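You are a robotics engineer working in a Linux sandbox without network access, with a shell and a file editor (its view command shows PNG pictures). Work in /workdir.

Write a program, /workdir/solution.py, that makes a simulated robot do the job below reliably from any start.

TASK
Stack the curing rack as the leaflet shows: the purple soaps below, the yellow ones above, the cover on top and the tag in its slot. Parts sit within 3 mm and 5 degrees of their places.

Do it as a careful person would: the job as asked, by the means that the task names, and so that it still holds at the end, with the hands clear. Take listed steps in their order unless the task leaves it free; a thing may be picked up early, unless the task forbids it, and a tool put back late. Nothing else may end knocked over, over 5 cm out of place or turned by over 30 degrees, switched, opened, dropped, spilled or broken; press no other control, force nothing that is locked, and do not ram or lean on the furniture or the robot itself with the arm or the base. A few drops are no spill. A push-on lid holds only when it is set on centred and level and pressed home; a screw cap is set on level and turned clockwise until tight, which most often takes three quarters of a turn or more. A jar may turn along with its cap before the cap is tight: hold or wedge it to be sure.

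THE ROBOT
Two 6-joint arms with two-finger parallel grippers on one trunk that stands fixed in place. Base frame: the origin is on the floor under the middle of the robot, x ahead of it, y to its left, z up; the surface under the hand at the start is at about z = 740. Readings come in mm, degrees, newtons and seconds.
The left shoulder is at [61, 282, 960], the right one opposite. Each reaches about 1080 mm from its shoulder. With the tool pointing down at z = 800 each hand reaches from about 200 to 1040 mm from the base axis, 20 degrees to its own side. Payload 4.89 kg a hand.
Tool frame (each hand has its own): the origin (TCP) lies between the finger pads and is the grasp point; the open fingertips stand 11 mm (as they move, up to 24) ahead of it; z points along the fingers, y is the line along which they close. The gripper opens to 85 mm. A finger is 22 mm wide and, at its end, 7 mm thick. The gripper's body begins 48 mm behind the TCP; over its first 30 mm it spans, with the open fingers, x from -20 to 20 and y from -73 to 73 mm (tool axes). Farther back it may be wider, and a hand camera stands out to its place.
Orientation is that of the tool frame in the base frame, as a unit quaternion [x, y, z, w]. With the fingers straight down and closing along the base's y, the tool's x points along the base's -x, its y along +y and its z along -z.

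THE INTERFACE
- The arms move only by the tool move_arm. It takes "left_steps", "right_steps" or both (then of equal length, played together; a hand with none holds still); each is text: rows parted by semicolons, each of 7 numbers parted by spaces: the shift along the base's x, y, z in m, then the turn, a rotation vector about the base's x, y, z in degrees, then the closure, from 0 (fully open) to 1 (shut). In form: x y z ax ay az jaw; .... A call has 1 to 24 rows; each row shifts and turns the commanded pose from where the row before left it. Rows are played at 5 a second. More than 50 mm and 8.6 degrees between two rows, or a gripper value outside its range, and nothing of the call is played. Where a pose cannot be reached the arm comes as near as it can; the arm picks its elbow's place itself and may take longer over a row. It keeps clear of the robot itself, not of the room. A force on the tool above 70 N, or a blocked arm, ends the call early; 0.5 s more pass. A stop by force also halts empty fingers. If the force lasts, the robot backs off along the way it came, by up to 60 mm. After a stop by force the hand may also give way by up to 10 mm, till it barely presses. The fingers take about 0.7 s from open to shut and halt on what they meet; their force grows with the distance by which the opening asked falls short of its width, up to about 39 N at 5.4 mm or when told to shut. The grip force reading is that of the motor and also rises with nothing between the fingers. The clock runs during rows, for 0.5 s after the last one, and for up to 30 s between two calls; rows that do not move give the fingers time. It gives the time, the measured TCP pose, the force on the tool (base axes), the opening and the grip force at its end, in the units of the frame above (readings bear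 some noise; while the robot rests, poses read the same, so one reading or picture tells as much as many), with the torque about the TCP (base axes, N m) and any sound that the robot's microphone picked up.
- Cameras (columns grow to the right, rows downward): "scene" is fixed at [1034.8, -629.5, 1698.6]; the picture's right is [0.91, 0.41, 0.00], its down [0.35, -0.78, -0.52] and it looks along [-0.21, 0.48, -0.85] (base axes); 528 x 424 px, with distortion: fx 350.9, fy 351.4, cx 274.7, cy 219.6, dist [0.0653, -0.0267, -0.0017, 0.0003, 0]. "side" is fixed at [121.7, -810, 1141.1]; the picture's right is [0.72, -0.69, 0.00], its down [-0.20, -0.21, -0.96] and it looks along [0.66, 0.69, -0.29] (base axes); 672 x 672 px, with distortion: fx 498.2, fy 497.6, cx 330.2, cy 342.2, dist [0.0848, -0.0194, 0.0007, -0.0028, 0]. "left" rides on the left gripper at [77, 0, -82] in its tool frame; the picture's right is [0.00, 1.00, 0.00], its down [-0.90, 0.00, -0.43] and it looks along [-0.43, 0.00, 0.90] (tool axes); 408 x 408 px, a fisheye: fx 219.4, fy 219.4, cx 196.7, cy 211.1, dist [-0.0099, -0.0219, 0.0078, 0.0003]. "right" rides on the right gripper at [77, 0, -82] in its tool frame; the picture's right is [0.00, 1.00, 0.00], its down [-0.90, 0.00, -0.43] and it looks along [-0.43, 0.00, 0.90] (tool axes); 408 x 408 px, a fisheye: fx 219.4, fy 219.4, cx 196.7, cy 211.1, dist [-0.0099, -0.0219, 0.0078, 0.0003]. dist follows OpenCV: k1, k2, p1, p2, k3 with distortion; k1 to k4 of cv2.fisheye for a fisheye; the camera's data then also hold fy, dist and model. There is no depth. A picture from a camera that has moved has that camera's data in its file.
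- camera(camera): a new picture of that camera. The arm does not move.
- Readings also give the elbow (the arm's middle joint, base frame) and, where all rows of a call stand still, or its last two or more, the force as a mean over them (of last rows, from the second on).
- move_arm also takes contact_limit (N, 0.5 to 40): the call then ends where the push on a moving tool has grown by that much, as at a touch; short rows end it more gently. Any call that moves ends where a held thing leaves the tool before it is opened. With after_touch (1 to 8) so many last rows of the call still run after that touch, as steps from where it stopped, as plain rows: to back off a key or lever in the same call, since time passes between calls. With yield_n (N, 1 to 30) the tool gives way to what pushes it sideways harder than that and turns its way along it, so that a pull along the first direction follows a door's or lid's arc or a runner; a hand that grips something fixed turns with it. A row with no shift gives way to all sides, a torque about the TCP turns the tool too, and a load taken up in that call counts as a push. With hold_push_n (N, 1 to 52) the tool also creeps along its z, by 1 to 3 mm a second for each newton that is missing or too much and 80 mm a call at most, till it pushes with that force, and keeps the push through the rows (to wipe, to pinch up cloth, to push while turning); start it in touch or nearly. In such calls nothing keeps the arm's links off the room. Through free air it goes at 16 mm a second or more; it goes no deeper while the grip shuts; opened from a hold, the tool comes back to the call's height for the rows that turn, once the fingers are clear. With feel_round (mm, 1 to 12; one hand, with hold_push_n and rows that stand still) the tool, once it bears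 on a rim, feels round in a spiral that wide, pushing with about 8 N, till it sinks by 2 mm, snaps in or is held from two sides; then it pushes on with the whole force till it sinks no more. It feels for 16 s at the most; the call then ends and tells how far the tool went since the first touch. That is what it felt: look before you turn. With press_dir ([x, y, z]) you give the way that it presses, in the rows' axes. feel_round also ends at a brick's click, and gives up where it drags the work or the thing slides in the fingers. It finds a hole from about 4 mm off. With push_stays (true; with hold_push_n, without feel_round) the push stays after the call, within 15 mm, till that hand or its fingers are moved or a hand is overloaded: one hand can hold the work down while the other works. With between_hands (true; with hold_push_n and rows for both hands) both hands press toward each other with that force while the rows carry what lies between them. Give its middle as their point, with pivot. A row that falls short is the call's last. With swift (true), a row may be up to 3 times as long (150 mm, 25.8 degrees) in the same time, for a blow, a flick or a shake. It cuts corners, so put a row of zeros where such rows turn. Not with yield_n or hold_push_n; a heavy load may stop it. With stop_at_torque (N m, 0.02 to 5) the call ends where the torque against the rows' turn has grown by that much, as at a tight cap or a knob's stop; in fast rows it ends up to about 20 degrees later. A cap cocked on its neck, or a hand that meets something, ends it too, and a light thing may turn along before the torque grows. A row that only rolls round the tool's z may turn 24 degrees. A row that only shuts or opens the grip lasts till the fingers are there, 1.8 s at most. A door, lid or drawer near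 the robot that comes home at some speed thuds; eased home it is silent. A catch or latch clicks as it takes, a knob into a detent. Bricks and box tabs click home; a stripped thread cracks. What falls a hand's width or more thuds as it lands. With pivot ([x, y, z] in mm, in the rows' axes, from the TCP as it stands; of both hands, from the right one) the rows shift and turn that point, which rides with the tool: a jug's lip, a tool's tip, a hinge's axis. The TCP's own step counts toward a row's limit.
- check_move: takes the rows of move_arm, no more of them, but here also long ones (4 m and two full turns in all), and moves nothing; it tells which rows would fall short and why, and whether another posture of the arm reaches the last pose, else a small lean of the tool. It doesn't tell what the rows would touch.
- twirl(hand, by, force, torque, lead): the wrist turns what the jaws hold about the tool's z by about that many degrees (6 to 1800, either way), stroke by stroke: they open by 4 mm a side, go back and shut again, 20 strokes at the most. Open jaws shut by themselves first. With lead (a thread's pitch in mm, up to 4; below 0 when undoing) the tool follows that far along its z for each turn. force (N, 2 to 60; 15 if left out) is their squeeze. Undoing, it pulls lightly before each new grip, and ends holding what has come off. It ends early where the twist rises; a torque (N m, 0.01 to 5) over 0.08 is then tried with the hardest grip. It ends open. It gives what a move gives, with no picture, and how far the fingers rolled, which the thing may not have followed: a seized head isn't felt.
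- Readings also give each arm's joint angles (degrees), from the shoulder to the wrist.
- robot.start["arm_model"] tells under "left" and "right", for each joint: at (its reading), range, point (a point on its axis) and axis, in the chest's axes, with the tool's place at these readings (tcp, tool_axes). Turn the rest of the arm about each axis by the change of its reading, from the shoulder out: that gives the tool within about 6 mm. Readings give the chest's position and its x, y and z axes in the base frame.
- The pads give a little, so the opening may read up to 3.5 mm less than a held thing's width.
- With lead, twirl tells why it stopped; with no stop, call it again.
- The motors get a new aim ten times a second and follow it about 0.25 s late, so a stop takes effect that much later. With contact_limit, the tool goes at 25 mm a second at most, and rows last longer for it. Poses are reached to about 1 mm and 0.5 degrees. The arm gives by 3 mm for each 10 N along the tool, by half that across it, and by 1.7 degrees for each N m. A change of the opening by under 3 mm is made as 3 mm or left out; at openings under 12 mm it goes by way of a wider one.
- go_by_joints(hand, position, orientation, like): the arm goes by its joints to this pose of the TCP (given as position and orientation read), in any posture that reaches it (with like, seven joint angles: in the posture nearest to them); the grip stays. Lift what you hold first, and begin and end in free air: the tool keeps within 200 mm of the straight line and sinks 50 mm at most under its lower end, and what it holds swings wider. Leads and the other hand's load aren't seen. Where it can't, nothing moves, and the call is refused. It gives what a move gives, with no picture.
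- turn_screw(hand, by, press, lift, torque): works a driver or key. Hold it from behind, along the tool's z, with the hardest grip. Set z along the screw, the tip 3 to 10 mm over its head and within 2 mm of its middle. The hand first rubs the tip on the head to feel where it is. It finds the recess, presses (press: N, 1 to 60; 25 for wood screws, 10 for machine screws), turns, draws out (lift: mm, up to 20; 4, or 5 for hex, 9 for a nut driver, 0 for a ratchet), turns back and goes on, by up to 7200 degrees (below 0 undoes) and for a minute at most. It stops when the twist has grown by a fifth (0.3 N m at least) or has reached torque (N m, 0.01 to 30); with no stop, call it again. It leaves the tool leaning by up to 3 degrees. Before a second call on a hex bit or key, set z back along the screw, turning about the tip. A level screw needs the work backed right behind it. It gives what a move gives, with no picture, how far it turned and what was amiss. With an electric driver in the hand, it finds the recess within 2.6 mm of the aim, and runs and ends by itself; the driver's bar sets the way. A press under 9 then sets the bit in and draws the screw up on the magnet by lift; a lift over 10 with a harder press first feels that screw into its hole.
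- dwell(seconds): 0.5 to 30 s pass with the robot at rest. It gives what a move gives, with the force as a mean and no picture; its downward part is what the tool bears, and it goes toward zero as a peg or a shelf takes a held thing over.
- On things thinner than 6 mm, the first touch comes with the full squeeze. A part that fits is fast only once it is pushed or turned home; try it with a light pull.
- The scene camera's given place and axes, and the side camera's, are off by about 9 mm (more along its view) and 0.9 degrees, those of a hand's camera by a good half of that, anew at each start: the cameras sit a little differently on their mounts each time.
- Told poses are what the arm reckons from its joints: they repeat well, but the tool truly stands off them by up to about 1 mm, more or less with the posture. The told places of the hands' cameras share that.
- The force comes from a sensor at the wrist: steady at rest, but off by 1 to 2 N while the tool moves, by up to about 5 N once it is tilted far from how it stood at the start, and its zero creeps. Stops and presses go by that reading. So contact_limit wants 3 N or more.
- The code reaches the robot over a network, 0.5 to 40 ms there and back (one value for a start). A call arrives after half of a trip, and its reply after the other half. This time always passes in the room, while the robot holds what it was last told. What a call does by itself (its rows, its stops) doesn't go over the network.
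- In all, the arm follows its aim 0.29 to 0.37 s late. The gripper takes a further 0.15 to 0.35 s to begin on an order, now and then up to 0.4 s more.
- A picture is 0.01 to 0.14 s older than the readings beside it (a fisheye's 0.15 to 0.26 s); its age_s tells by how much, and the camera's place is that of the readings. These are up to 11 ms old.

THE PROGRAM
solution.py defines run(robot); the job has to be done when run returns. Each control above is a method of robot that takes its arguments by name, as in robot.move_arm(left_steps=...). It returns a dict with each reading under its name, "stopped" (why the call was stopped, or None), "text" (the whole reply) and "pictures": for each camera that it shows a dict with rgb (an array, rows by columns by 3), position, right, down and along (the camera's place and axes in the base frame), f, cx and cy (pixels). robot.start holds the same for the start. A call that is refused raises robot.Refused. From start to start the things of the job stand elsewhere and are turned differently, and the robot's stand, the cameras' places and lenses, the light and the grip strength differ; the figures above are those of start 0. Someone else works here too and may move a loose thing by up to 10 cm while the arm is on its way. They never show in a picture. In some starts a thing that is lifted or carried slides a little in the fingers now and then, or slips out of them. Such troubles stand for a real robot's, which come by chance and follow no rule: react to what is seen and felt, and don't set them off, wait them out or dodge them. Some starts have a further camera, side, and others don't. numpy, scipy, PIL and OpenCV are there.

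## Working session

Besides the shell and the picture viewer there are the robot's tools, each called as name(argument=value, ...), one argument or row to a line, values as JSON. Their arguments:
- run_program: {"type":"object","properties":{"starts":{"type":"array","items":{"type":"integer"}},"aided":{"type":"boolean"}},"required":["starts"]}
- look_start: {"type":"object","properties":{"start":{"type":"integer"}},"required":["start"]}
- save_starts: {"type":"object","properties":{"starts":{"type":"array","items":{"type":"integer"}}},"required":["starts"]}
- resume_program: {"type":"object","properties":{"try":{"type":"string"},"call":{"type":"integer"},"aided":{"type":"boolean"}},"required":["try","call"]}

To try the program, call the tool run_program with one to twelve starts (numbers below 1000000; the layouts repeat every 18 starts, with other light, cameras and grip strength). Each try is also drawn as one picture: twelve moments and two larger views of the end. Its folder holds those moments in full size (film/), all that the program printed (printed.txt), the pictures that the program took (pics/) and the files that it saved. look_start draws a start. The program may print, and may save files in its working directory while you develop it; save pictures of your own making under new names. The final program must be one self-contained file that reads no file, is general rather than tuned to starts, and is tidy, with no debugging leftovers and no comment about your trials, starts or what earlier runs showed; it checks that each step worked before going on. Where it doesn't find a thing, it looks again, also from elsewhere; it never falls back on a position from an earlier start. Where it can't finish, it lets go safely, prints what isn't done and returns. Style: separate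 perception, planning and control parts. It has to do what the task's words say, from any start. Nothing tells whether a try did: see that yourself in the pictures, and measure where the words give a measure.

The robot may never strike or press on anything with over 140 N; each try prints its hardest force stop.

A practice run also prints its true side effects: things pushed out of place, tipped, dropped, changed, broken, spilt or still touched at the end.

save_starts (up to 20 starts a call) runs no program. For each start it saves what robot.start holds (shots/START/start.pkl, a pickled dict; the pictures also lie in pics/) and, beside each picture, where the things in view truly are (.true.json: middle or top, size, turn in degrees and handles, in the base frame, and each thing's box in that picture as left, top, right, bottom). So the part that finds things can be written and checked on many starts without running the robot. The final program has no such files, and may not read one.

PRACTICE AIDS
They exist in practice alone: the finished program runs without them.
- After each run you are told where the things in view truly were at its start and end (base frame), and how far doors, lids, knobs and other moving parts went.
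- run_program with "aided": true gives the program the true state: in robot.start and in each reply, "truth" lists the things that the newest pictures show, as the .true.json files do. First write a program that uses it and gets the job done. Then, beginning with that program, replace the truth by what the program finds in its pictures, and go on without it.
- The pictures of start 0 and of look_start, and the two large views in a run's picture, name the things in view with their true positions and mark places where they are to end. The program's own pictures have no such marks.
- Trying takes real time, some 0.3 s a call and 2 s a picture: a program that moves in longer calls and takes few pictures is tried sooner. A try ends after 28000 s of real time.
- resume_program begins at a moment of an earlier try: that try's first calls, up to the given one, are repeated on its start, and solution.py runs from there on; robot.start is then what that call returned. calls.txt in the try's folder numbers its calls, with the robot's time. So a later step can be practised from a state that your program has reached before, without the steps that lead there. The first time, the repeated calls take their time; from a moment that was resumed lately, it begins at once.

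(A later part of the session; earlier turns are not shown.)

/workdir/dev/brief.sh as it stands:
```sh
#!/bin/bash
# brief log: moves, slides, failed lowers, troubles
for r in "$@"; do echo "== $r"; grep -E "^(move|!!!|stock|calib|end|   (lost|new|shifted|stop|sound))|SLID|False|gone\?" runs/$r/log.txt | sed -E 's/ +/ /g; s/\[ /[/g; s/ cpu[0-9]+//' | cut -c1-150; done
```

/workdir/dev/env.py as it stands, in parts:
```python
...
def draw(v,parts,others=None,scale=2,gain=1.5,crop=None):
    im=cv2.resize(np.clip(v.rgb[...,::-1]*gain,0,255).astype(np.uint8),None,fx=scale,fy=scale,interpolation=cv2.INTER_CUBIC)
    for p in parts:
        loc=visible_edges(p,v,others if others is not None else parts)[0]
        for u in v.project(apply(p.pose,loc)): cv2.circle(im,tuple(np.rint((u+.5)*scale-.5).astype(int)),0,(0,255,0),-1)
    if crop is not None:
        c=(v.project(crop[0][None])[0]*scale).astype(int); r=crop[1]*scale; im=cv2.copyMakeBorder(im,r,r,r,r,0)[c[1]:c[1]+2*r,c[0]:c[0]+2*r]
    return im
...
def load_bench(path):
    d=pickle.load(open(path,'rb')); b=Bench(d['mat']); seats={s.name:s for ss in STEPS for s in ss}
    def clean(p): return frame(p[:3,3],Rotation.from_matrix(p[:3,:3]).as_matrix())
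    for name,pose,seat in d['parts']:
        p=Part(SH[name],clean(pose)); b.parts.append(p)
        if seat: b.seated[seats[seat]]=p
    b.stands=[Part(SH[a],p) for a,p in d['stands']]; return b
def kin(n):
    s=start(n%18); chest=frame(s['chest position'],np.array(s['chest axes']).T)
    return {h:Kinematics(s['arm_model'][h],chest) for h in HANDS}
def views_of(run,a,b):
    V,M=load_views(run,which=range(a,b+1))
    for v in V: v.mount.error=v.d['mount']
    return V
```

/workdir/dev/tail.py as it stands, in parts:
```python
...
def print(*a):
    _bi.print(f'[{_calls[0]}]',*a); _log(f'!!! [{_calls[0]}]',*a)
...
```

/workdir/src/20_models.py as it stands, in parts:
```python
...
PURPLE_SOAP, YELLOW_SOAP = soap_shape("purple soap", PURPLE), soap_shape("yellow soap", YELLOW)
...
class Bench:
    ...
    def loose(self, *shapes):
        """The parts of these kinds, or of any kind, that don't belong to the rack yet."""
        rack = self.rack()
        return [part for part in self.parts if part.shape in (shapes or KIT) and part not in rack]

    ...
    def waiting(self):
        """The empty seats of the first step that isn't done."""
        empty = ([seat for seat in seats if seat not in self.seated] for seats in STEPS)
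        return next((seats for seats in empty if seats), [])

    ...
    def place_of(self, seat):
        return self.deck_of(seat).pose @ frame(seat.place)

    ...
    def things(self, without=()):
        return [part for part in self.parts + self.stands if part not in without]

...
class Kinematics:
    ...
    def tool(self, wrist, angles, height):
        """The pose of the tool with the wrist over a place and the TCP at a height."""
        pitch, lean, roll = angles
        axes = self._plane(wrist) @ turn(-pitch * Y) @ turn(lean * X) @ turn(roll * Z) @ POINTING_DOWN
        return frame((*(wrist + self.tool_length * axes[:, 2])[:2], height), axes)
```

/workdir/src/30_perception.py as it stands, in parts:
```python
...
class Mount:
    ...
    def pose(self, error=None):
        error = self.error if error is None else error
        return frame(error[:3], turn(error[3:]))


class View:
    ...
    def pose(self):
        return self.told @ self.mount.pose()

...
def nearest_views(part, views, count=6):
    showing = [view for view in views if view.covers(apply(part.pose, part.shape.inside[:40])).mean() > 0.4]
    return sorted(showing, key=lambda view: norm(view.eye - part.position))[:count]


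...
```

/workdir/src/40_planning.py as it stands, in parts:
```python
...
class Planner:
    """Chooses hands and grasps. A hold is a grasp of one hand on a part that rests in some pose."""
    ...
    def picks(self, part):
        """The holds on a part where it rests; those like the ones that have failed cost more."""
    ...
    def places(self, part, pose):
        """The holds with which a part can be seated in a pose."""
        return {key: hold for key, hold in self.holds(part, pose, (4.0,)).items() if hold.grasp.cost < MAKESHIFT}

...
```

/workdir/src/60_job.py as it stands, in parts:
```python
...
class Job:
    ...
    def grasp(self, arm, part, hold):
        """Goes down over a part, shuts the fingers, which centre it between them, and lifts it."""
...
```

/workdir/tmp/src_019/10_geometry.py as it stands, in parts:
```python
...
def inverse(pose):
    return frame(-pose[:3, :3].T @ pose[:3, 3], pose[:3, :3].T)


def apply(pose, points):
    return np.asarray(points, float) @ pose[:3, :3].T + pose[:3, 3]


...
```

```bash
cd /workdir && grep -n "shaft_gap\|def inward" src/40_planning.py && (python3 dev/plan_all.py 020_start37 020_start23 019_start22 019_start29 > tmp/o17.txt 2>&1 &  python3 dev/plan_all.py 020_start24 020_start39 020_start18 020_start20 > tmp/o23.txt 2>&1; wait; cat tmp/o17.txt tmp/o23.txt | cut -c1-600)
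```

```text
20:    def shaft_gap(self, tool, enough):
27:    def inward(self, point):
214:                        gap = space.shaft_gap(tool, 6.0)
020_start37 ok 20 52s tag r2 0/0 | pur l26 15/15 | pur l80 35/55 | pur l80 38/55 | pur> l80 15/15 | pur l80 55/35 | pos l20 0/0 | pos r20 0/0 | pos r20 15/15 | pos l20 15/15 | tra l26 15/15 | yel r26 0/0 | yel r80 14/15 | yel r80 45/45 | yel r80 55/35 | pos l20 0/0 | pos r20 0/0 | pos r20 15/15 | pos l20 15/15 | cov r79 15/15
020_start23 ok 24 69s tag r2 0/0 | pur l80 45/45 | pur> r58 25/25 e5 | pur r80 45/45 | pur> l80 0/0 | pur l80 45/45 | pur> l58 3/0 | pur l80 55/35 | pos r20 1/0 | pos l20 0/0 | pos r20 15/15 | pos l20 15/15 | tra l26 15/15 | yel r80 45/45 | yel r80 45/45 | yel> r80 35/55 | yel r26 15/15 | yel> r58 0/0 | yel r80 55/35 | pos l20 0/0 | pos r20 0/0 | pos r20 15/15 | pos l20 15/15 | cov r79 15/15
019_start22 ok 20 59s tag l2 0/0 | pur l26 0/0 | pur l26 0/0 | pur l26 0/0 | pur> l80 27/65 e2 | pur l26 0/0 | pos r20 0/0 | pos l20 0/0 | pos l20 0/0 | pos r20 0/0 | tra l26 0/0 | yel r26 0/0 | yel r80 13/15 | yel r80 45/45 | yel r80 55/35 | pos r20 0/0 | pos r20 0/0 | pos l20 0/0 | pos r20 0/0 | cov r18 2/0
019_start29 ok 21 55s tag r2 0/0 | pur l80 45/45 | pur l80 34/55 | pur> l58 35/35 | pur l80 45/45 | pur> l80 0/0 | pur l80 55/35 | pos r20 0/0 | pos l20 0/0 | pos r20 15/15 | pos l20 15/15 | tra l26 27/30 | yel r26 15/15 | yel r80 55/45 | yel r80 55/35 | yel r80 55/35 | pos r20 0/0 | pos l20 0/0 | pos l20 15/15 | pos r20 15/15 | cov r79 30/30
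020_start24 ok 23 58s tag r2 0/0 | pur l80 35/55 | pur l80 35/55 | pur> l58 0/0 | pur l80 45/45 | pur> l80 0/0 | pur l80 55/35 e5 | pos r20 0/0 | pos l20 0/0 | pos r20 15/15 | pos l20 15/15 | tra> l24 26/30 | tra l26 15/15 | yel r26 15/15 | yel r80 15/15 | yel r80 45/45 | yel> r80 35/55 | yel r26 15/15 | pos r20 0/0 | pos l20 0/0 | pos r20 15/15 | pos l20 15/15 | cov r79 15/15
020_start39 ok 20 52s tag r2 0/0 | pur l26 15/15 | pur l26 15/15 | pur l80 44/45 | pur> l58 0/0 | pur l80 55/35 | pos l20 0/0 | pos r20 0/0 | pos r20 15/15 | pos l20 15/15 | tra l26 15/15 e6 | yel r80 2/0 | yel r80 45/45 | yel r80 55/35 | yel r80 55/35 | pos l20 0/0 | pos r20 0/0 | pos r20 15/15 | pos l20 15/15 | cov r79 16/15
020_start18 ok 21 60s tag l2 0/0 | pur l26 0/0 | pur l26 0/0 | pur r80 55/45 | pur> l80 23/65 e4 | pur l26 15/15 | pos r20 0/0 | pos r20 1/0 | pos r20 1/0 | pos r20 15/15 | tra l26 0/0 | yel r26 1/0 | yel r80 43/45 | yel r80 52/35 | yel> r80 47/45 | yel r26 15/15 | pos r20 0/0 | pos r20 1/0 | pos r20 1/0 | pos l20 15/15 | cov r18 2/0
020_start20 ok 20 37s tag l2 0/0 | pur l26 15/15 | pur l80 45/45 | pur l80 35/55 | pur> l58 35/35 e5 | pur l80 55/35 | pos l20 0/0 | pos l20 15/15 | pos l20 0/0 | pos l20 0/0 | tra l26 0/0 | yel l26 0/0 | yel l80 2/0 | yel l80 36/45 | yel l80 45/45 | pos l20 0/0 | pos l20 15/15 | pos l20 30/30 | pos l20 30/30 | cov l18 0/0
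```

run_program(
  starts=[42,25,26,27],
)

```text
start 42: the program ran to its end; ended at 1393 s after 568 calls; force stops 0; side effects: none; picture: runs/022_start42/film.png
truly, at the start (base frame, mm): curing rack base middle [856.0, -16.0, 766.0], turned -92.0 degrees; fresh lavender soap middle [737.0, 316.0, 762.0], turned -147.0 degrees; rack post middle [735.0, 83.0, 795.0], turned -92.0 degrees; fresh lavender soap middle [844.0, 165.0, 762.0], turned 177.0 degrees; rack post middle [737.0, 138.0, 795.0], turned -92.0 degrees; fresh lavender soap middle [832.0, 274.0, 762.0], turned 177.0 degrees; rack post middle [738.0, 193.0, 795.0], turned -92.0 degrees; fresh lavender soap middle [824.0, 398.0, 762.0], turned 104.0 degrees; rack post middle [740.0, 248.0, 795.0], turned -92.0 degrees; fresh lemongrass soap middle [814.0, -195.0, 778.0], turned -89.0 degrees; rack post middle [728.0, -107.0, 795.0], turned -92.0 degrees; fresh lemongrass soap middle [812.0, -255.0, 778.0], turned -94.0 degrees; rack post middle [727.0, -162.0, 795.0], turned -92.0 degrees; fresh lemongrass soap middle [698.0, -370.0, 762.0], turned -160.0 degrees; rack post middle [725.0, -217.0, 795.0], turned -92.0 degrees; fresh lemongrass soap middle [838.0, -377.0, 762.0], turned 177.0 degrees
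truly, at the end (base frame, mm): curing rack base middle [856.0, -16.0, 766.0], turned -92.0 degrees; fresh lavender soap middle [861.0, 56.0, 800.0], turned 89.0 degrees; rack post middle [806.0, 104.0, 818.0], turned -77.0 degrees; fresh lavender soap middle [857.0, 8.0, 800.0], turned 88.0 degrees; rack post middle [914.0, 100.0, 818.0], turned -122.0 degrees; fresh lavender soap middle [857.0, -41.0, 800.0], turned 88.0 degrees; rack post middle [806.0, 103.0, 912.0], turned -77.0 degrees; fresh lavender soap middle [856.0, -88.0, 800.0], turned 88.0 degrees; rack post middle [915.0, 99.0, 912.0], turned -108.0 degrees; fresh lemongrass soap middle [856.0, -40.0, 894.0], turned -92.0 degrees; rack post middle [799.0, -133.0, 818.0], turned -107.0 degrees; fresh lemongrass soap middle [854.0, -88.0, 894.0], turned -92.0 degrees; rack post middle [907.0, -136.0, 818.0], turned -62.0 degrees; fresh lemongrass soap middle [860.0, 55.0, 894.0], turned -92.0 degrees; rack post middle [799.0, -133.0, 912.0], turned -107.0 degrees; fresh lemongrass soap middle [857.0, 8.0, 894.0], turned -92.0 degrees
[568] The rack is stacked.

start 25: the program ran to its end; ended at 1154 s after 483 calls; force stops 0; side effects: none; picture: runs/022_start25/film.png
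truly, at the start (base frame, mm): curing rack base middle [754.0, 35.0, 766.0], turned -90.0 degrees; fresh lavender soap middle [721.0, 197.0, 778.0], turned -99.0 degrees; rack post middle [630.0, 130.0, 795.0], turned -90.0 degrees; fresh lavender soap middle [715.0, 262.0, 762.0], turned -174.0 degrees; rack post middle [630.0, 185.0, 795.0], turned -90.0 degrees; fresh lavender soap middle [718.0, 335.0, 778.0], turned -89.0 degrees; rack post middle [630.0, 240.0, 795.0], turned -90.0 degrees; fresh lavender soap middle [743.0, 438.0, 762.0], turned 102.0 degrees; rack post middle [630.0, 295.0, 795.0], turned -90.0 degrees; fresh lemongrass soap middle [677.0, -327.0, 762.0], turned -174.0 degrees; rack post middle [630.0, -60.0, 795.0], turned -90.0 degrees; fresh lemongrass soap middle [701.0, -185.0, 762.0], turned -174.0 degrees; rack post middle [630.0, -115.0, 795.0], turned -90.0 degrees; fresh lemongrass soap middle [585.0, -314.0, 761.0], turned -180.0 degrees; rack post middle [630.0, -170.0, 795.0], turned -90.0 degrees; fresh lemongrass soap middle [729.0, -399.0, 761.0], turned -90.0 degrees
truly, at the end (base frame, mm): curing rack base middle [754.0, 35.0, 766.0], turned -90.0 degrees; fresh lavender soap middle [755.0, 59.0, 800.0], turned -90.0 degrees; rack post middle [701.0, 153.0, 818.0], turned -90.0 degrees; fresh lavender soap middle [754.0, 10.0, 800.0], turned 90.0 degrees; rack post middle [809.0, 153.0, 818.0], turned -75.0 degrees; fresh lavender soap middle [755.0, 107.0, 800.0], turned -90.0 degrees; rack post middle [630.0, 240.0, 795.0], turned -90.0 degrees; fresh lavender soap middle [754.0, -38.0, 800.0], turned 90.0 degrees; rack post middle [630.0, 295.0, 795.0], turned -90.0 degrees; fresh lemongrass soap middle [754.0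, 58.0, 894.0], turned -90.0 degrees; rack post middle [701.0, -83.0, 818.0], turned -89.0 degrees; fresh lemongrass soap middle [701.0, -185.0, 762.0], turned -174.0 degrees; rack post middle [809.0, -83.0, 818.0], turned -105.0 degrees; fresh lemongrass soap middle [585.0, -314.0, 761.0], turned -180.0 degrees; rack post middle [630.0, -170.0, 795.0], turned -90.0 degrees; fresh lemongrass soap middle [754.0, -38.0, 894.0], turned -90.0 degrees
[327] Trouble: the left arm has no free way.
[359] Trouble: the left arm has no free way.
[386] Trouble: the left arm has no free way.
[421] Trouble: the left arm has no free way.
[451] Trouble: the left arm has no free way.
[481] Trouble: the right arm has no free way.
[483] Not done: yellow soap 1, yellow soap 3, upper post 1, upper post 2, upper post 3, upper post 4, cover.

start 26: the program ran to its end; ended at 1392 s after 575 calls; force stops 0; side effects: none; picture: runs/022_start26/film.png
truly, at the start (base frame, mm): curing rack base middle [804.0, -15.0, 766.0], turned -90.0 degrees; fresh lavender soap middle [628.0, 37.0, 759.0], turned -180.0 degrees; rack post middle [680.0, 80.0, 795.0], turned -90.0 degrees; fresh lavender soap middle [771.0, 204.0, 762.0], turned -177.0 degrees; rack post middle [680.0, 135.0, 795.0], turned -90.0 degrees; fresh lavender soap middle [768.0, 285.0, 778.0], turned -89.0 degrees; rack post middle [680.0, 190.0, 795.0], turned -90.0 degrees; fresh lavender soap middle [769.0, 376.0, 762.0], turned 91.0 degrees; rack post middle [680.0, 245.0, 795.0], turned -90.0 degrees; fresh lemongrass soap middle [765.0, -178.0, 762.0], turned -177.0 degrees; rack post middle [680.0, -110.0, 795.0], turned -90.0 degrees; fresh lemongrass soap middle [628.0, -346.0, 760.0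], turned -180.0 degrees; rack post middle [680.0, -165.0, 795.0], turned -90.0 degrees; fresh lemongrass soap middle [751.0, -261.0, 762.0], turned -177.0 degrees; rack post middle [680.0, -220.0, 795.0], turned -90.0 degrees; fresh lemongrass soap middle [710.0, -399.0, 762.0], turned -158.0 degrees
truly, at the end (base frame, mm): curing rack base middle [804.0, -15.0, 766.0], turned -90.0 degrees; fresh lavender soap middle [806.0, 9.0, 800.0], turned -90.0 degrees; rack post middle [751.0, 103.0, 818.0], turned -74.0 degrees; fresh lavender soap middle [805.0, -38.0, 800.0], turned 90.0 degrees; rack post middle [859.0, 103.0, 818.0], turned -75.0 degrees; fresh lavender soap middle [804.0, 58.0, 800.0], turned -90.0 degrees; rack post middle [680.0, 190.0, 795.0], turned -90.0 degrees; fresh lavender soap middle [805.0, -87.0, 800.0], turned -90.0 degrees; rack post middle [680.0, 245.0, 795.0], turned -90.0 degrees; fresh lemongrass soap middle [765.0, -178.0, 762.0], turned -176.0 degrees; rack post middle [751.0, -133.0, 818.0], turned -105.0 degrees; fresh lemongrass soap middle [628.0, -346.0, 760.0], turned -180.0 degrees; rack post middle [859.0, -133.0, 818.0], turned -105.0 degrees; fresh lemongrass soap middle [806.0, 9.0, 894.0], turned -90.0 degrees; rack post middle [680.0, -220.0, 795.0], turned -90.0 degrees; fresh lemongrass soap middle [806.0, -87.0, 894.0], turned -90.0 degrees
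[402] Trouble: the left arm has no free way.
[441] Trouble: the left arm has no free way.
[470] Trouble: the right arm has no free way.
[506] Trouble: the left arm has no free way.
[536] Trouble: the right arm has no free way.
[572] Trouble: the left arm has no free way.
[575] Not done: yellow soap 2, yellow soap 4, upper post 1, upper post 2, upper post 3, upper post 4, cover.

start 27: the program ran to its end; ended at 921 s after 345 calls; force stops 0; side effects: none; picture: runs/022_start27/film.png
truly, at the start (base frame, mm): curing rack base middle [838.0, -27.0, 766.0], turned -90.0 degrees; fresh lavender soap middle [781.0, 260.0, 762.0], turned 176.0 degrees; rack post middle [714.0, 68.0, 795.0], turned -90.0 degrees; fresh lavender soap middle [753.0, 412.0, 760.0], turned 90.0 degrees; rack post middle [714.0, 123.0, 795.0], turned -90.0 degrees; fresh lavender soap middle [822.0, 405.0, 762.0], turned 90.0 degrees; rack post middle [715.0, 178.0, 795.0], turned -90.0 degrees; fresh lavender soap middle [804.0, 333.0, 778.0], turned -93.0 degrees; rack post middle [715.0, 233.0, 795.0], turned -90.0 degrees; fresh lemongrass soap middle [800.0, -207.0, 778.0], turned -87.0 degrees; rack post middle [713.0, -122.0, 795.0], turned -90.0 degrees; fresh lemongrass soap middle [800.0, -267.0, 778.0], turned -92.0 degrees; rack post middle [713.0, -177.0, 795.0], turned -90.0 degrees; fresh lemongrass soap middle [745.0, -446.0, 762.0], turned -95.0 degrees; rack post middle [712.0, -232.0, 795.0], turned -90.0 degrees; fresh lemongrass soap middle [729.0, -358.0, 762.0], turned 176.0 degrees
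truly, at the end (base frame, mm): curing rack base middle [838.0, -27.0, 766.0], turned -90.0 degrees; fresh lavender soap middle [839.0, -51.0, 800.0], turned 90.0 degrees; rack post middle [714.0, 68.0, 795.0], turned -90.0 degrees; fresh lavender soap middle [753.0, 412.0, 760.0], turned 90.0 degrees; rack post middle [714.0, 123.0, 795.0], turned -90.0 degrees; fresh lavender soap middle [822.0, 405.0, 762.0], turned 90.0 degrees; rack post middle [715.0, 178.0, 795.0], turned -90.0 degrees; fresh lavender soap middle [838.0, 44.0, 800.0], turned -90.0 degrees; rack post middle [715.0, 233.0, 795.0], turned -90.0 degrees; fresh lemongrass soap middle [811.0, -341.0, 778.0], turned -90.0 degrees; rack post middle [810.0, 185.0, 759.0], turned -30.0 degrees; fresh lemongrass soap middle [800.0, -267.0, 778.0], turned -92.0 degrees; rack post middle [713.0, -177.0, 795.0], turned -90.0 degrees; fresh lemongrass soap middle [745.0, -446.0, 762.0], turned -95.0 degrees; rack post middle [712.0, -232.0, 795.0], turned -90.0 degrees; fresh lemongrass soap middle [729.0, -358.0, 762.0], turned 176.0 degrees
[184] Trouble: no purple soap can be brought to its place.
[219] Trouble: no purple soap can be brought to its place.
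[248] Trouble: no purple soap can be brought to its place.
[281] Trouble: no purple soap can be brought to its place.
[310] Trouble: no purple soap can be brought to its place.
[343] Trouble: no purple soap can be brought to its place.
[345] Not done: purple soap 1, purple soap 3, lower post 1, lower post 2, lower post 3, lower post 4, tray, yellow soap 1, yellow soap 2, yellow soap 3, yellow soap 4, upper post 1, upper post 2, upper post 3, upper post 4, cover.
```

```bash
cd /workdir; dev/brief.sh 022_start42 022_start25 022_start26 022_start27
```

```text
== 022_start42
calibrated 0.83 10 [2.9 3.95 -3.44 0.57 0.15 -0.17]
calibrated 0.87 8 [0.4 4.74 6.43 -0.57 0.22 0.51]
stock [60] v0-23 lacking {} stands 9
move [60] t173 tag [726. -12. 769.] tag right 2.0 [-0. 0. -1.] [-0. -0. -1.]
move [79] t226 purple soap [738. 315. 762.] purple soap 4 left 80.0 [0.44 -0.37 -0.82] [-0.03 -0.82 -0.57]
move [103] t275 purple soap [825. 397. 761.] purple soap 1 left 80.0 [0.53 0.26 -0.81] [-0.03 -0.82 -0.57]
 v36 hand purple soap: e0.77 c0.86 n160 SLID [-0.24 -0. -1.08] [-0. 1.33 0. ]
move [125] t323 purple soap [833. 273. 762.] None left 58.0 [0. -0. -1.] [-0. 0. -1.]
move [142] t359 purple soap [837. 301. 762.] purple soap 2 left 80.0 [0.02 0.71 -0.71] [-0.02 -0.71 -0.71]
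move [164] t402 purple soap [845. 164. 761.] None left 80.0 [-0.01 0.03 -1. ] [-0. 0. -1.]
move [180] t433 purple soap [834. 196. 762.] purple soap 3 left 80.0 [-0.43 -0.7 -0.57] [-0.02 -0.57 -0.82]
move [201] t481 post [729. -107. 795.] lower post 4 right 20.0 [0. -0. -1.] [0. -0. -1.]
move [223] t524 post [736. 83. 795.] lower post 3 left 20.0 [0. 0. -1.] [0. -0. -1.]
move [243] t562 post [737. 138. 795.] lower post 1 left 20.0 [0.25 0.06 -0.97] [0.25 -0.07 -0.97]
move [264] t603 post [728. -162. 795.] lower post 2 right 20.0 [0.25 -0.07 -0.97] [0.25 0.06 -0.97]
move [292] t653 tray [1020. 352. 748.] None left 24.0 [0.43 -0.04 -0.9 ] [-0.02 -0.5 -0.87]
move [313] t693 tray [941. 262. 749.] tray left 25.5 [0.26 -0.01 -0.97] [-0.01 -0.26 -0.97]
 lower [0. 0. 0.] False at [0.15 -0.2 6.45] [1.1 -0.6 -0.4] w 25.6
 v84 hand tray: e0.84 c0.86 n522 SLID [0.98 0. -0.47] [-0. 2.73 -0. ]
move [342] t752 yellow soap [813. -255. 778.] yellow soap 4 right 26.0 [0.26 -0.02 -0.97] [0.26 -0.01 -0.97]
move [365] t790 yellow soap [815. -195. 777.] yellow soap 3 right 80.0 [-0.01 0.24 -0.97] [0.01 0.26 -0.97]
move [386] t826 yellow soap [698. -370. 762.] yellow soap 1 right 80.0 [0.59 0.39 -0.71] [0.03 0.71 -0.71]
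move [408] t876 yellow soap [838. -376. 762.] None right 80.0 [0.56 -0.1 -0.82] [-0.39 0.72 -0.57]
move [425] t913 yellow soap [821. -224. 778.] yellow soap 2 right 26.0 [0.23 0.12 -0.97] [0.26 -0.01 -0.97]
move [446] t955 post [726. -217. 795.] upper post 1 right 20.0 [-0. -0. -1.] [0. -0. -1.]
move [466] t994 post [740. 193. 795.] upper post 2 left 20.0 [0. 0. -1.] [0. -0. -1.]
move [487] t1035 post [724. -272. 795.] upper post 3 right 20.0 [0.26 -0.01 -0.97] [0.25 0.06 -0.97]
move [509] t1073 post [741. 248. 795.] upper post 4 left 20.0 [0.26 -0.01 -0.97] [0.25 -0.08 -0.97]
move [540] t1122 cover [950. -315. 749.] cover right 79.0 [0.26 -0.01 -0.97] [0.26 -0.01 -0.97]
 gone? v137 tag [797. -14. 785.] n332 l0.26
!!! [568] The rack is stacked.
end 568 1177
== 022_start25
calibrated 0.87 10 [6.36 -1.71 4.26 -0.75 0.05 0.35]
calibrated 0.86 10 [1.01 -1.23 -6.43 0.13 0.43 0.08]
stock [57] v0-23 lacking {} stands 9
move [57] t166 tag [624. 34. 769.] tag right 2.0 [-0. 0. -1.] [-0. 0. -1.]
move [76] t218 purple soap [717. 335. 778.] purple soap 4 left 26.0 [0. 0. -1.] [-0. 0. -1.]
move [98] t258 purple soap [721. 196. 778.] purple soap 3 left 26.0 [0. 0. -1.] [-0. 0. -1.]
move [119] t292 purple soap [742. 437. 762.] purple soap 1 left 80.0 [0.57 0.07 -0.82] [-0. -0.82 -0.57]
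move [141] t335 purple soap [715. 262. 762.] purple soap 2 left 80.0 [0.02 -0.91 -0.42] [-0. -0.42 -0.91]
move [163] t389 post [629. -60. 795.] lower post 4 left 20.0 [-0. -0. -1.] [-0. 0. -1.]
move [183] t427 post [629. 130. 795.] lower post 3 right 20.0 [0. -0. -1.] [-0. 0. -1.]
move [206] t471 post [629. -116. 795.] lower post 2 right 20.0 [-0. 0. -1.] [-0. 0. -1.]
move [227] t511 post [629. 185. 795.] lower post 1 left 20.0 [0. -0. -1.] [-0. 0. -1.]
move [255] t556 tray [857. 330. 749.] tray left 25.5 [-0. 0. -1.] [0. -0. -1.]
move [278] t607 yellow soap [729. -400. 761.] yellow soap 4 right 80.0 [0.29 -0.49 -0.82] [0. 0.71 -0.71]
move [302] t654 yellow soap [676. -328. 762.] yellow soap 2 right 80.0 [-0.05 0.71 -0.71] [0. 0.71 -0.71]
move [324] t699 yellow soap [584. -315. 761.] yellow soap 1 left 80.0 [0.73 0.36 -0.58] [-0. -0.71 -0.71]
!!! [327] Trouble: the left arm has no free way.
stock [357] v86-99 lacking {} stands 9
move [357] t746 yellow soap [584. -315. 761.] yellow soap 1 left 80.0 [0.73 0.37 -0.58] [0. -0.71 -0.71]
!!! [359] Trouble: the left arm has no free way.
stock [385] v100-111 lacking {} stands 9
move [385] t789 yellow soap [584. -316. 760.] yellow soap 1 left 80.0 [0.65 0.29 -0.7 ] [-0. -0.82 -0.57]
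!!! [386] Trouble: the left arm has no free way.
stock [416] v112-125 lacking {} stands 9
move [416] t836 yellow soap [584. -315. 761.] yellow soap 1 left 80.0 [0.72 0.37 -0.58] [0. -0.71 -0.71]
!!! [421] Trouble: the left arm has no free way.
stock [450] v127-138 lacking {} stands 9
move [450] t893 yellow soap [584. -315. 761.] yellow soap 1 left 80.0 [0.65 0.29 -0.7 ] [-0. -0.82 -0.57]
!!! [451] Trouble: the left arm has no free way.
stock [481] v139-152 lacking {} stands 9
move [481] t943 yellow soap [584. -315. 761.] yellow soap 3 right 80.0 [0.79 0.43 -0.44] [-0. 0.57 -0.82]
!!! [481] Trouble: the right arm has no free way.
!!! [483] Not done: yellow soap 1, yellow soap 3, upper post 1, upper post 2, upper post 3, upper post 4, cover.
end 483 949
== 022_start26
calibrated 0.87 10 [2.38 6.01 -0.17 -0.2 0.2 -0.5 ]
calibrated 0.85 10 [3.69 6.01 0.83 0.26 0.19 0.4 ]
stock [59] v0-23 lacking {} stands 9
move [59] t171 tag [673. -15. 769.] tag left 2.0 [-0. 0. -1.] [-0. 0. -1.]
move [81] t231 purple soap [768. 285. 776.] purple soap 4 left 26.0 [0. -0.01 -1. ] [0. -0. -1.]
move [103] t272 purple soap [627. 37. 758.] purple soap 3 right 80.0 [0.82 0.02 -0.57] [-0. 0.71 -0.71]
 v36 hand purple soap: e0.85 c0.91 n150 SLID [-0.2 -0. 1.8] [0. 1.44 -0. ]
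 lower [0. 0. 0.] False at [-0.13 -0.09 5.45] [3.2 -0.6 1.2] w 79.9
 lower [0. 0. 0.] False at [0.43 0. 5.22] [3.4 -0.6 1.4] w 79.9
 lower [1. 0. 0.] False at [1.7 -0.55 5.85] [3.5 -0.7 1.5] w 79.9
 lower [-0.8 0.6 0. ] False at [-0.55 0.09 5.2 ] [3.4 -0.5 1.4] w 79.9
 lower [0.3 -1. 0. ] False at [0.23 -0.8 5.52] [3.2 -0.4 1.5] w 79.9
 lower [0.3 1. 0. ] False at [0.53 1.6 5.22] [3.2 -0.4 1.6] w 79.9
 lower [-0.8 -0.6 0. ] False at [-0.87 -0.22 5.59] [3.8 -0.3 1.4] w 79.9
 lower [0. 0. 0.] False at [0.48 0.38 5.63] [3.6 -1. 1.8] w 79.9
 lower [2. 0. 0.] False at [1.89 0.02 5.47] [3.3 -1. 1.3] w 79.9
 lower [-1.4 1.4 0. ] False at [-1.91 1.22 5.17] [3.5 -1. 1.8] w 79.9
 lower [-0. -2. 0.] False at [-0.42 -1.9 5.45] [3.6 -0.6 1.4] w 79.9
move [175] t397 purple soap [771. 204. 762.] purple soap 2 left 80.0 [-0.59 -0.57 -0.57] [-0. -0.57 -0.82]
 v43 hand purple soap: e0.85 c0.81 n154 SLID [0.86 -0. 1.61] [0. -0.68 0. ]
move [199] t443 purple soap [768. 377. 762.] None left 80.0 [0. -0. -1.] [-0. 0. -1.]
move [213] t469 purple soap [773. 267. 762.] purple soap 1 right 80.0 [0. 0.71 -0.71] [0. 0.71 -0.71]
move [238] t530 post [680. 80. 795.] lower post 3 left 20.0 [-0. 0. -1.] [0. 0. -1.]
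move [259] t570 post [680. -110. 795.] lower post 4 right 20.0 [0. -0. -1.] [0. 0. -1.]
move [279] t608 post [680. 136. 795.] lower post 1 left 20.0 [0. 0. -1.] [0. 0. -1.]
move [301] t653 post [680. -165. 795.] lower post 2 right 20.0 [-0. -0. -1.] [0. 0. -1.]
move [328] t700 tray [907. 280. 749.] tray left 25.5 [-0. 0. -1.] [0. 0. -1.]
move [350] t745 yellow soap [710. -398. 762.] yellow soap 1 right 80.0 [-0.43 -0.56 -0.71] [-0. 0.71 -0.71]
 v83 hand yellow soap: e0.85 c0.78 n103 SLID [1.5 -0. 1.56] [-0. -0.69 -0. ]
move [374] t788 yellow soap [751. -260. 761.] yellow soap 3 right 80.0 [0.05 0.69 -0.72] [0. 0.71 -0.71]
move [396] t835 yellow soap [628. -346. 760.] yellow soap 4 left 80.0 [0.79 0.17 -0.59] [0. -0.71 -0.71]
!!! [402] Trouble: the left arm has no free way.
stock [436] v92-105 lacking {} stands 9
move [436] t893 yellow soap [629. -345. 759.] yellow soap 4 left 80.0 [0.8 0.17 -0.57] [0. -0.71 -0.71]
!!! [441] Trouble: the left arm has no free way.
stock [470] v107-118 lacking {} stands 9
move [470] t950 yellow soap [628. -345. 759.] yellow soap 2 right 80.0 [0.88 0.19 -0.43] [-0. 0.57 -0.82]
!!! [470] Trouble: the right arm has no free way.
stock [501] v119-132 lacking {} stands 9
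move [501] t996 yellow soap [629. -346. 758.] yellow soap 4 left 80.0 [0.8 0.17 -0.57] [0. -0.71 -0.71]
!!! [506] Trouble: the left arm has no free way.
stock [536] v134-145 lacking {} stands 9
move [536] t1053 yellow soap [628. -345. 758.] yellow soap 2 right 80.0 [0.88 0.2 -0.42] [-0. 0.57 -0.82]
!!! [536] Trouble: the right arm has no free way.
stock [567] v146-159 lacking {} stands 9
move [567] t1098 yellow soap [629. -346. 758.] yellow soap 4 left 80.0 [0.8 0.17 -0.57] [0. -0.71 -0.71]
!!! [572] Trouble: the left arm has no free way.
!!! [575] Not done: yellow soap 2, yellow soap 4, upper post 1, upper post 2, upper post 3, upper post 4, cover.
end 575 1113
== 022_start27
calibrated 0.85 10 [-2.88 -1.45 8.1 -0. -0.01 0.02]
calibrated 0.84 9 [1.06 0.14 -4.55 -0.44 0.43 -0.29]
stock [59] v0-23 lacking {} stands 9
move [59] t173 tag [708. -27. 769.] tag left 2.0 [-0. -0. -1.] [-0. 0. -1.]
 lower [0. 0. 0.] False at [0.69 -1.04 13.95] [0.3 0. 2.3] w 2.0
 lower [0. 0. 0.] False at [-0. -0.96 13.5 ] [0.2 -0.4 2.1] w 2.0
move [91] t247 purple soap [804. 331. 778.] purple soap 4 left 26.0 [0. 0. -1.] [0. 0. -1.]
move [113] t287 purple soap [781. 259. 762.] None left 58.0 [-0.25 -0.07 -0.97] [-0.26 -0. -0.97]
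 gone? v35 tray [943. 266. 749.] n124 l0.37
move [128] t311 purple soap [809. 254. 762.] purple soap 2 left 80.0 [-0. 0.71 -0.71] [-0. -0.71 -0.71]
move [150] t364 post [712. -123. 795.] None left 20.0 [0.71 -0.41 -0.57] [-0.28 -0.5 -0.82]
move [167] t419 yellow soap [800. -208. 778.] None right 26.0 [-0.01 -0.02 -1. ] [-0. -0. -1.]
!!! [184] Trouble: no purple soap can be brought to its place.
 gone? v56 tag [778. -28. 785.] n751 l0.29
stock [219] v49-62 lacking {} stands 9
!!! [219] Trouble: no purple soap can be brought to its place.
 gone? v68 tag [778. -28. 785.] n854 l0.40
stock [248] v63-74 lacking {} stands 9
!!! [248] Trouble: no purple soap can be brought to its place.
 gone? v82 tag [779. -28. 785.] n753 l0.29
stock [281] v75-88 lacking {} stands 9
!!! [281] Trouble: no purple soap can be brought to its place.
 gone? v94 tag [778. -28. 785.] n859 l0.39
stock [310] v89-100 lacking {} stands 9
!!! [310] Trouble: no purple soap can be brought to its place.
 gone? v108 tag [778. -28. 785.] n755 l0.30
stock [343] v101-114 lacking {} stands 9
!!! [343] Trouble: no purple soap can be brought to its place.
!!! [345] Not done: purple soap 1, purple soap 3, lower post 1, lower post 2, lower post 3, lower post 4, tray, yellow soap 1, yellow soap 2, yellow s
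end 345 785
```

View /workdir/runs/022_start27/film.png

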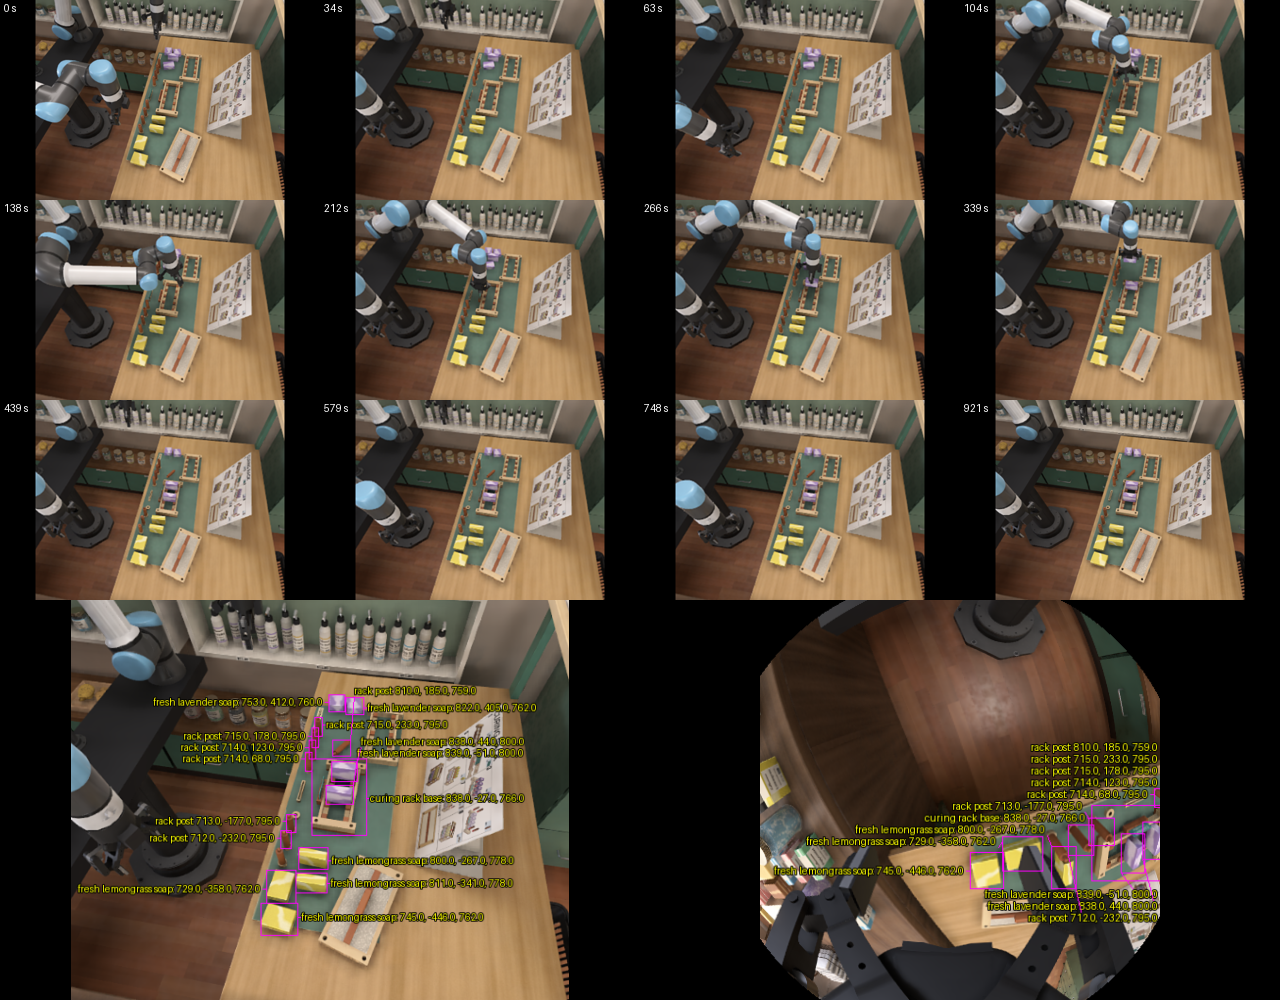

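```bash
cd /workdir && cat dev/env.py | head -80; ls runs/022_start27/p*.pkl runs/022_start25/p*.pkl | tr '\n' ' '; cat > dev/t21.py <<'E'
exec(open('dev/env.py').read())
b=load_bench(sorted(glob.glob('runs/022_start27/p[0-9]*.pkl'))[3+1]); K=kin(27)
print(b.mat.pose)
P=Planner(b,K)
for p in b.loose(PURPLE_SOAP):
    print(p.position, p.pose[:3,:3], apply(inverse(b.mat.pose),p.position))
    print([(k[0],h.grasp.width,h.tool[:3,2].round(2),round(h.cost,1)) for k,h in P.picks(p).items()])
for s in b.waiting():
    print(s.name,[(k[0],h.grasp.width,h.tool[:3,2].round(2),round(h.cost,1)) for k,h in P.places(p,b.place_of(s)).items()])
E
python3 dev/t21.py | cut -c1-2500
```

```text
import sys,time,glob,pickle,json
sys.path.insert(0,'dev')
for f in sorted(glob.glob('src/*.py')): exec(compile(open(f).read(),f,'exec'))
import geo0 as g
np.set_printoptions(suppress=True,precision=2,linewidth=170)
def start(n): return pickle.load(open(f'shots/{n}/start.pkl','rb'))
def truth(n):
    out={}
    for f in glob.glob(f'shots/{n}/pics/*.true.json'):
        for t in json.load(open(f))['things']: out[(t['name'],tuple(t['centre']))]=t
    return list(out.values())
def toolpose(s,h): return frame(s[h+'_position'],Rotation.from_quat(s[h+'_orientation']).as_matrix())
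def start_views(s):
    out={}
    for c,p in s['pictures'].items():
        v=View(p,Mount(),toolpose(s,c) if c in HANDS else None); v.rgb=p['rgb']; out[c]=v
    return out
def kit_frame(n):
    T=truth(n); P=np.array([t['centre'] for t in T if t['name']=='rack post'])
    d=np.linalg.svd(P[:,:2]-P[:,:2].mean(0))[2][0]; d=d*np.sign(d[1]); yaw=heading(d)-90
    b=[t for t in T if 'base' in t['name']][0]['centre']
    R=turn(yaw*Z); L=(P-b)@R; y0=L[:,1].max()-260 if np.sum(L[:,1]>0)==4 else L[:,1].min()+260
    return frame(np.array([b[0],b[1],749])+R@[L[:,0].mean()+124,y0,0],R)
def load_views(run,mounts=None,which=None):
    mounts=mounts or {h:Mount() for h in HANDS}; out=[]
    for f in sorted(glob.glob(f'runs/{run}/v*.pkl')):
        n=int(f[-7:-4])
        if which is not None and n not in which: continue
        d=pickle.load(open(f,'rb')); v=View(d['picture'],mounts[d['hand']],d['tool'],d['opening']); v.rgb=d['picture']['rgb']; v.hand=d['hand']; v.n=n; v.d=d; out.append(v)
    return out,mounts
def draw(v,parts,others=None,scale=2,gain=1.5,crop=None):
    im=cv2.resize(np.clip(v.rgb[...,::-1]*gain,0,255).astype(np.uint8),None,fx=scale,fy=scale,interpolation=cv2.INTER_CUBIC)
    for p in parts:
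        loc=visible_edges(p,v,others if others is not None else parts)[0]
        for u in v.project(apply(p.pose,loc)): cv2.circle(im,tuple(np.rint((u+.5)*scale-.5).astype(int)),0,(0,255,0),-1)
    if crop is not None:
        c=(v.project(crop[0][None])[0]*scale).astype(int); r=crop[1]*scale; im=cv2.copyMakeBorder(im,r,r,r,r,0)[c[1]:c[1]+2*r,c[0]:c[0]+2*r]
    return im
def compare(n,parts):
    errs=[]
    for t in truth(n%18):
        sh={'curing rack base':BASE,'rack post':POST,'fresh lavender soap':PURPLE_SOAP,'fresh lemongrass soap':YELLOW_SOAP}.get(t['name'])
        if sh is None: continue
        c=[p for p in parts if p.shape is sh]
        if not c: errs.append((sh.name,None)); continue
        mid=lambda p: apply(p.pose,(-1,0,17)) if sh is BASE else p.position
        p=min(c,key=lambda p:norm(mid(p)-t['centre'])); errs.append((sh.name,mid(p)-t['centre']))
    return errs
def found(n):
    d=pickle.load(open(f'tmp/found{n}.pkl','rb')); M={h:Mount() for h in HANDS}
    for h in HANDS: M[h].error=d['mounts'][h]
    S={s.name:s for s in KIT}
    return d['mat'],[Part(S[a],p) for a,p in d['parts']],M
SH={s.name:s for s in (*KIT,TAG_HOLDER,POST_HOLDER)}
def load_sight(run,n,name):
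    V,M=load_views(run,which=[n]); v=V[0]; v.mount.error=v.d['mount']
    d=pickle.load(open(glob.glob(f'runs/{run}/s{n:03d}_{name}*.pkl')[0],'rb'))
    return v,Part(SH[d['part'][0]],d['part'][1]),Part(SH[d['part'][0]],d['part'][2]),[Part(SH[a],p) for a,p in d['things']],d
def load_bench(path):
    d=pickle.load(open(path,'rb')); b=Bench(d['mat']); seats={s.name:s for ss in STEPS for s in ss}
    def clean(p): return frame(p[:3,3],Rotation.from_matrix(p[:3,:3]).as_matrix())
    for name,pose,seat in d['parts']:
        p=Part(SH[name],clean(pose)); b.parts.append(p)
        if seat: b.seated[seats[seat]]=p
    b.stands=[Part(SH[a],p) for a,p in d['stands']]; return b
def kin(n):
    s=start(n%18); chest=frame(s['chest position'],np.array(s['chest axes']).T)
    return {h:Kinematics(s['arm_model'][h],chest) for h in HANDS}
def views_of(run,a,b):
    V,M=load_views(run,which=range(a,b+1))
    for v in V: v.mount.error=v.d['mount']
    return V
runs/022_start25/p024.pkl runs/022_start25/p029.pkl runs/022_start25/p034.pkl runs/022_start25/p039.pkl runs/022_start25/p044.pkl runs/022_start25/p049.pkl runs/022_start25/p054.pkl runs/022_start25/p059.pkl runs/022_start25/p064.pkl runs/022_start25/p071.pkl runs/022_start25/p076.pkl runs/022_start25/p081.pkl runs/022_start25/p086.pkl runs/022_start25/p100.pkl runs/022_start25/p112.pkl runs/022_start25/p126.pkl runs/022_start25/p139.pkl runs/022_start25/p153.pkl runs/022_start27/p024.pkl runs/022_start27/p030.pkl runs/022_start27/p035.pkl runs/022_start27/p038.pkl runs/022_start27/p043.pkl runs/022_start27/p046.pkl runs/022_start27/p049.pkl runs/022_start27/p063.pkl runs/022_start27/p075.pkl runs/022_start27/p089.pkl runs/022_start27/p101.pkl runs/022_start27/p115.pkl [[  1.    -0.     0.   845.25]
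 [  0.     1.     0.   -25.73]
 [ -0.    -0.     1.   749.  ]
 [  0.     0.     0.     1.  ]]
[752.87 410.91 760.89] [[-0.12 -0.01  0.99]
 [ 0.98  0.15  0.12]
 [-0.15  0.99 -0.01]] [-90.21 437.09  11.89]
[]
[821.79 404.12 761.37] [[-0.22 -0.01  0.98]
 [ 0.96  0.18  0.22]
 [-0.18  0.98 -0.03]] [-21.32 429.97  12.37]
[]
purple soap 1 [('right', 26.0, array([ 0.,  0., -1.]), np.float64(0.4)), ('left', 26.0, array([ 0.26, -0.  , -0.97]), np.float64(1.6)), ('left', 26.0, array([ 0.26, -0.  , -0.97]), np.float64(0.7)), ('right', 26.0, array([ 0.26, -0.  , -0.97]), np.float64(0.5)), ('left', 26.0, array([ 0.42, -0.  , -0.91]), np.float64(1.8)), ('right', 26.0, array([ 0.,  0., -1.]), np.float64(0.0)), ('left', 26.0, array([ 0.26, -0.  , -0.97]), np.float64(1.4)), ('left', 26.0, array([ 0.26, -0.  , -0.97]), np.float64(0.5)), ('right', 26.0, array([ 0.26, -0.  , -0.97]), np.float64(0.3)), ('left', 26.0, array([ 0.42, -0.  , -0.91]), np.float64(1.8)), ('left', 26.0, array([ 0.42, -0.  , -0.91]), np.float64(0.7)), ('right', 26.0, array([ 0.42, -0.  , -0.91]), np.float64(0.6)), ('left', 26.0, array([ 0.57, -0.  , -0.82]), np.float64(2.2)), ('right', 80.0, array([ 0.,  0., -1.]), np.float64(0.2)), ('left', 80.0, array([-0.  , -0.26, -0.97]), np.float64(1.4)), ('right', 80.0, array([-0.  , -0.26, -0.97]), np.float64(0.3)), ('left', 80.0, array([-0.  , -0.26, -0.97]), np.float64(1.3)), ('right', 80.0, array([ 0.  ,  0.26, -0.97]), np.float64(0.3)), ('right', 80.0, array([ 0.  ,  0.42, -0.91]), np.float64(0.5)), ('right', 80.0, array([ 0.  ,  0.42, -0.91]), np.float64(0.5)), ('right', 80.0, array([ 0.  ,  0.57, -0.82]), np.float64(0.7)), ('right', 80.0, array([ 0.  ,  0.71, -0.71]), np.float64(1.0)), ('right', 80.0, array([ 0.  ,  0.82, -0.57]), np.float64(2.4)), ('right', 80.0, array([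 0.,  0., -1.]), np.float64(0.2)), ('left', 80.0, array([-0.  , -0.26, -0.97]), np.float64(1.4)), ('right', 80.0, array([-0.  , -0.26, -0.97]), np.float64(0.3)), ('left', 80.0, array([-0.  , -0.26, -0.97]), np.float64(1.3)), ('right', 80.0, array([ 0.  ,  0.26, -0.97]), np.float64(0.3)), ('right', 80.0, array([ 0.  ,  0.42, -0.91]), np.float64(0.5)), ('right', 80.0, array([ 0.  ,  0.42, -0.91]), np.float64(0.5)), ('right', 80.0, array([ 0.  ,  0.57, -0.82]), np.float64(0.7)), ('right', 80.0, array([ 0.  ,  0.57, -0.82]), np.float64(1.1)), ('right', 80.0, array([ 0.  ,  0.71, -0.71]), np.float64(1.0)), ('right', 80.0, array([ 0.  ,  0.82, -0.57]), np.float64(2.4)), ('right', 80.0, array([ 0.,  0., -1.]), np.float64(0.2)), ('left', 80.0, array([-0.  , -0.26, -0.97]), np.float64(1.5)), ('right', 80.0, array([-0.  , -0.26, -0.97]), np.float64(0.3)), ('left', 80.0, array([-0.  , -0.26, -0.97]), np.float64(1.4)), ('right', 80.0, array([ 0.  ,  0.26, -0.97]), np.float64(0.3)), ('left', 80.0, array([-0.  , -0.4
purple soap 3 [('left', 26.0, array([ 0.,  0., -1.]), np.float64(0.9)), ('right', 26.0, array([ 0.,  0., -1.]), np.float64(0.8)), ('left', 26.0, array([ 0.26, -0.  , -0.97]), np.float64(2.5)), ('right', 26.0, array([ 0.26, -0.  , -0.97]), np.float64(2.4)), ('left', 26.0, array([ 0.26, -0.  , -0.97]), np.float64(0.5)), ('right', 26.0, array([ 0.26, -0.  , -0.97]), np.float64(0.5)), ('left', 26.0, array([ 0.42, -0.  , -0.91]), np.float64(2.6)), ('right', 26.0, array([ 0.42, -0.  , -0.91]), np.float64(2.6)), ('left', 26.0, array([ 0.42, -0.  , -0.91]), np.float64(0.6)), ('right', 26.0, array([ 0.42, -0.  , -0.91]), np.float64(0.6)), ('left', 26.0, array([ 0.,  0., -1.]), np.float64(0.7)), ('right', 26.0, array([ 0.,  0., -1.]), np.float64(0.6)), ('left', 26.0, array([ 0.26,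 -0.  , -0.97]), np.float64(2.3)), ('right', 26.0, array([ 0.26, -0.  , -0.97]), np.float64(2.2)), ('left', 26.0, array([ 0.26, -0.  , -0.97]), np.float64(0.3)), ('right', 26.0, array([ 0.26, -0.  , -0.97]), np.float64(0.3)), ('left', 26.0, array([ 0.42, -0.  , -0.91]), np.float64(2.6)), ('right', 26.0, array([ 0.42, -0.  , -0.91]), np.float64(2.6)), ('left', 26.0, array([ 0.42, -0.  , -0.91]), np.float64(0.6)), ('right', 26.0, array([ 0.42, -0.  , -0.91]), np.float64(0.6)), ('left', 26.0, array([ 0.57, -0.  , -0.82]), np.float64(0.9)), ('right', 26.0, array([ 0.57, -0.  , -0.82]), np.float64(0.9)), ('left', 80.0, array([ 0.,  0., -1.]), np.float64(0.6)), ('right', 80.0, array([ 0.,  0., -1.]), np.float64(0.5)), ('left', 80.0, array([-0.  , -0.26, -0.97]), np.float64(0.4)), ('right', 80.0, array([ 0.  ,  0.26, -0.97]), np.float64(0.4)), ('left', 80.0, array([-0.  , -0.26, -0.97]), np.float64(0.3)), ('right', 80.0, array([ 0.  ,  0.26, -0.97]), np.float64(0.3)), ('left', 80.0, array([ 0.,  0., -1.]), np.float64(0.7)), ('right', 80.0, array([ 0.,  0., -1.]), np.float64(0.5)), ('left', 80.0, array([-0.  , -0.26, -0.97]), np.float64(0.4)), ('right', 80.0, array([ 0.  ,  0.26, -0.97]), np.float64(0.4)), ('left', 80.0, array([-0.  , -0.26, -0.97]), np.float64(0.3)), ('right', 80.0, array([ 0.  ,  0.26, -0.97]), np.float64(0.3)), ('left', 80.0, array([ 0.,  0., -1.]), np.float64(0.7)), ('right', 80.0, array([ 0.,  0., -1.]), np.float64(0.6)), ('left', 80.0, array([-0.  , -0.26, -0.97]), np.float64(0.4)), ('right', 80.0, array([ 0.  ,  0.26, -0.97]), np.float64(0.4)), ('left', 80.0, array([-0.  , -0.26, -0.97]), np.float64(0.3)), ('right', 80.0, array([ 0.  ,  0.26, -0.97]), np.float64(0.3)), ('lef
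```

```bash
cd /workdir && cat > dev/t22.py <<'E'
exec(open('dev/env.py').read())
b=load_bench('runs/022_start27/p063.pkl'); V=views_of('022_start27',49,62)
ps=b.loose(PURPLE_SOAP); vs=nearest_views(ps[0],V,4)
ims=[draw(v,ps,b.things(),scale=4,gain=1.3,crop=((ps[0].position+ps[1].position)/2,80)) for v in vs]
cv2.imwrite('tmp/a.png',np.vstack([np.hstack(ims[:2]),np.hstack(ims[2:4])]))
for p in ps: print(p.position,p.pose[:3,:3])
E
python3 dev/t22.py
```

```text
[753.33 410.88 760.44] [[-0.11  0.03  0.99]
 [ 0.98  0.18  0.1 ]
 [-0.18  0.98 -0.05]]
[821.86 404.01 761.71] [[-0.21 -0.01  0.98]
 [ 0.96  0.2   0.21]
 [-0.2   0.98 -0.03]]
```

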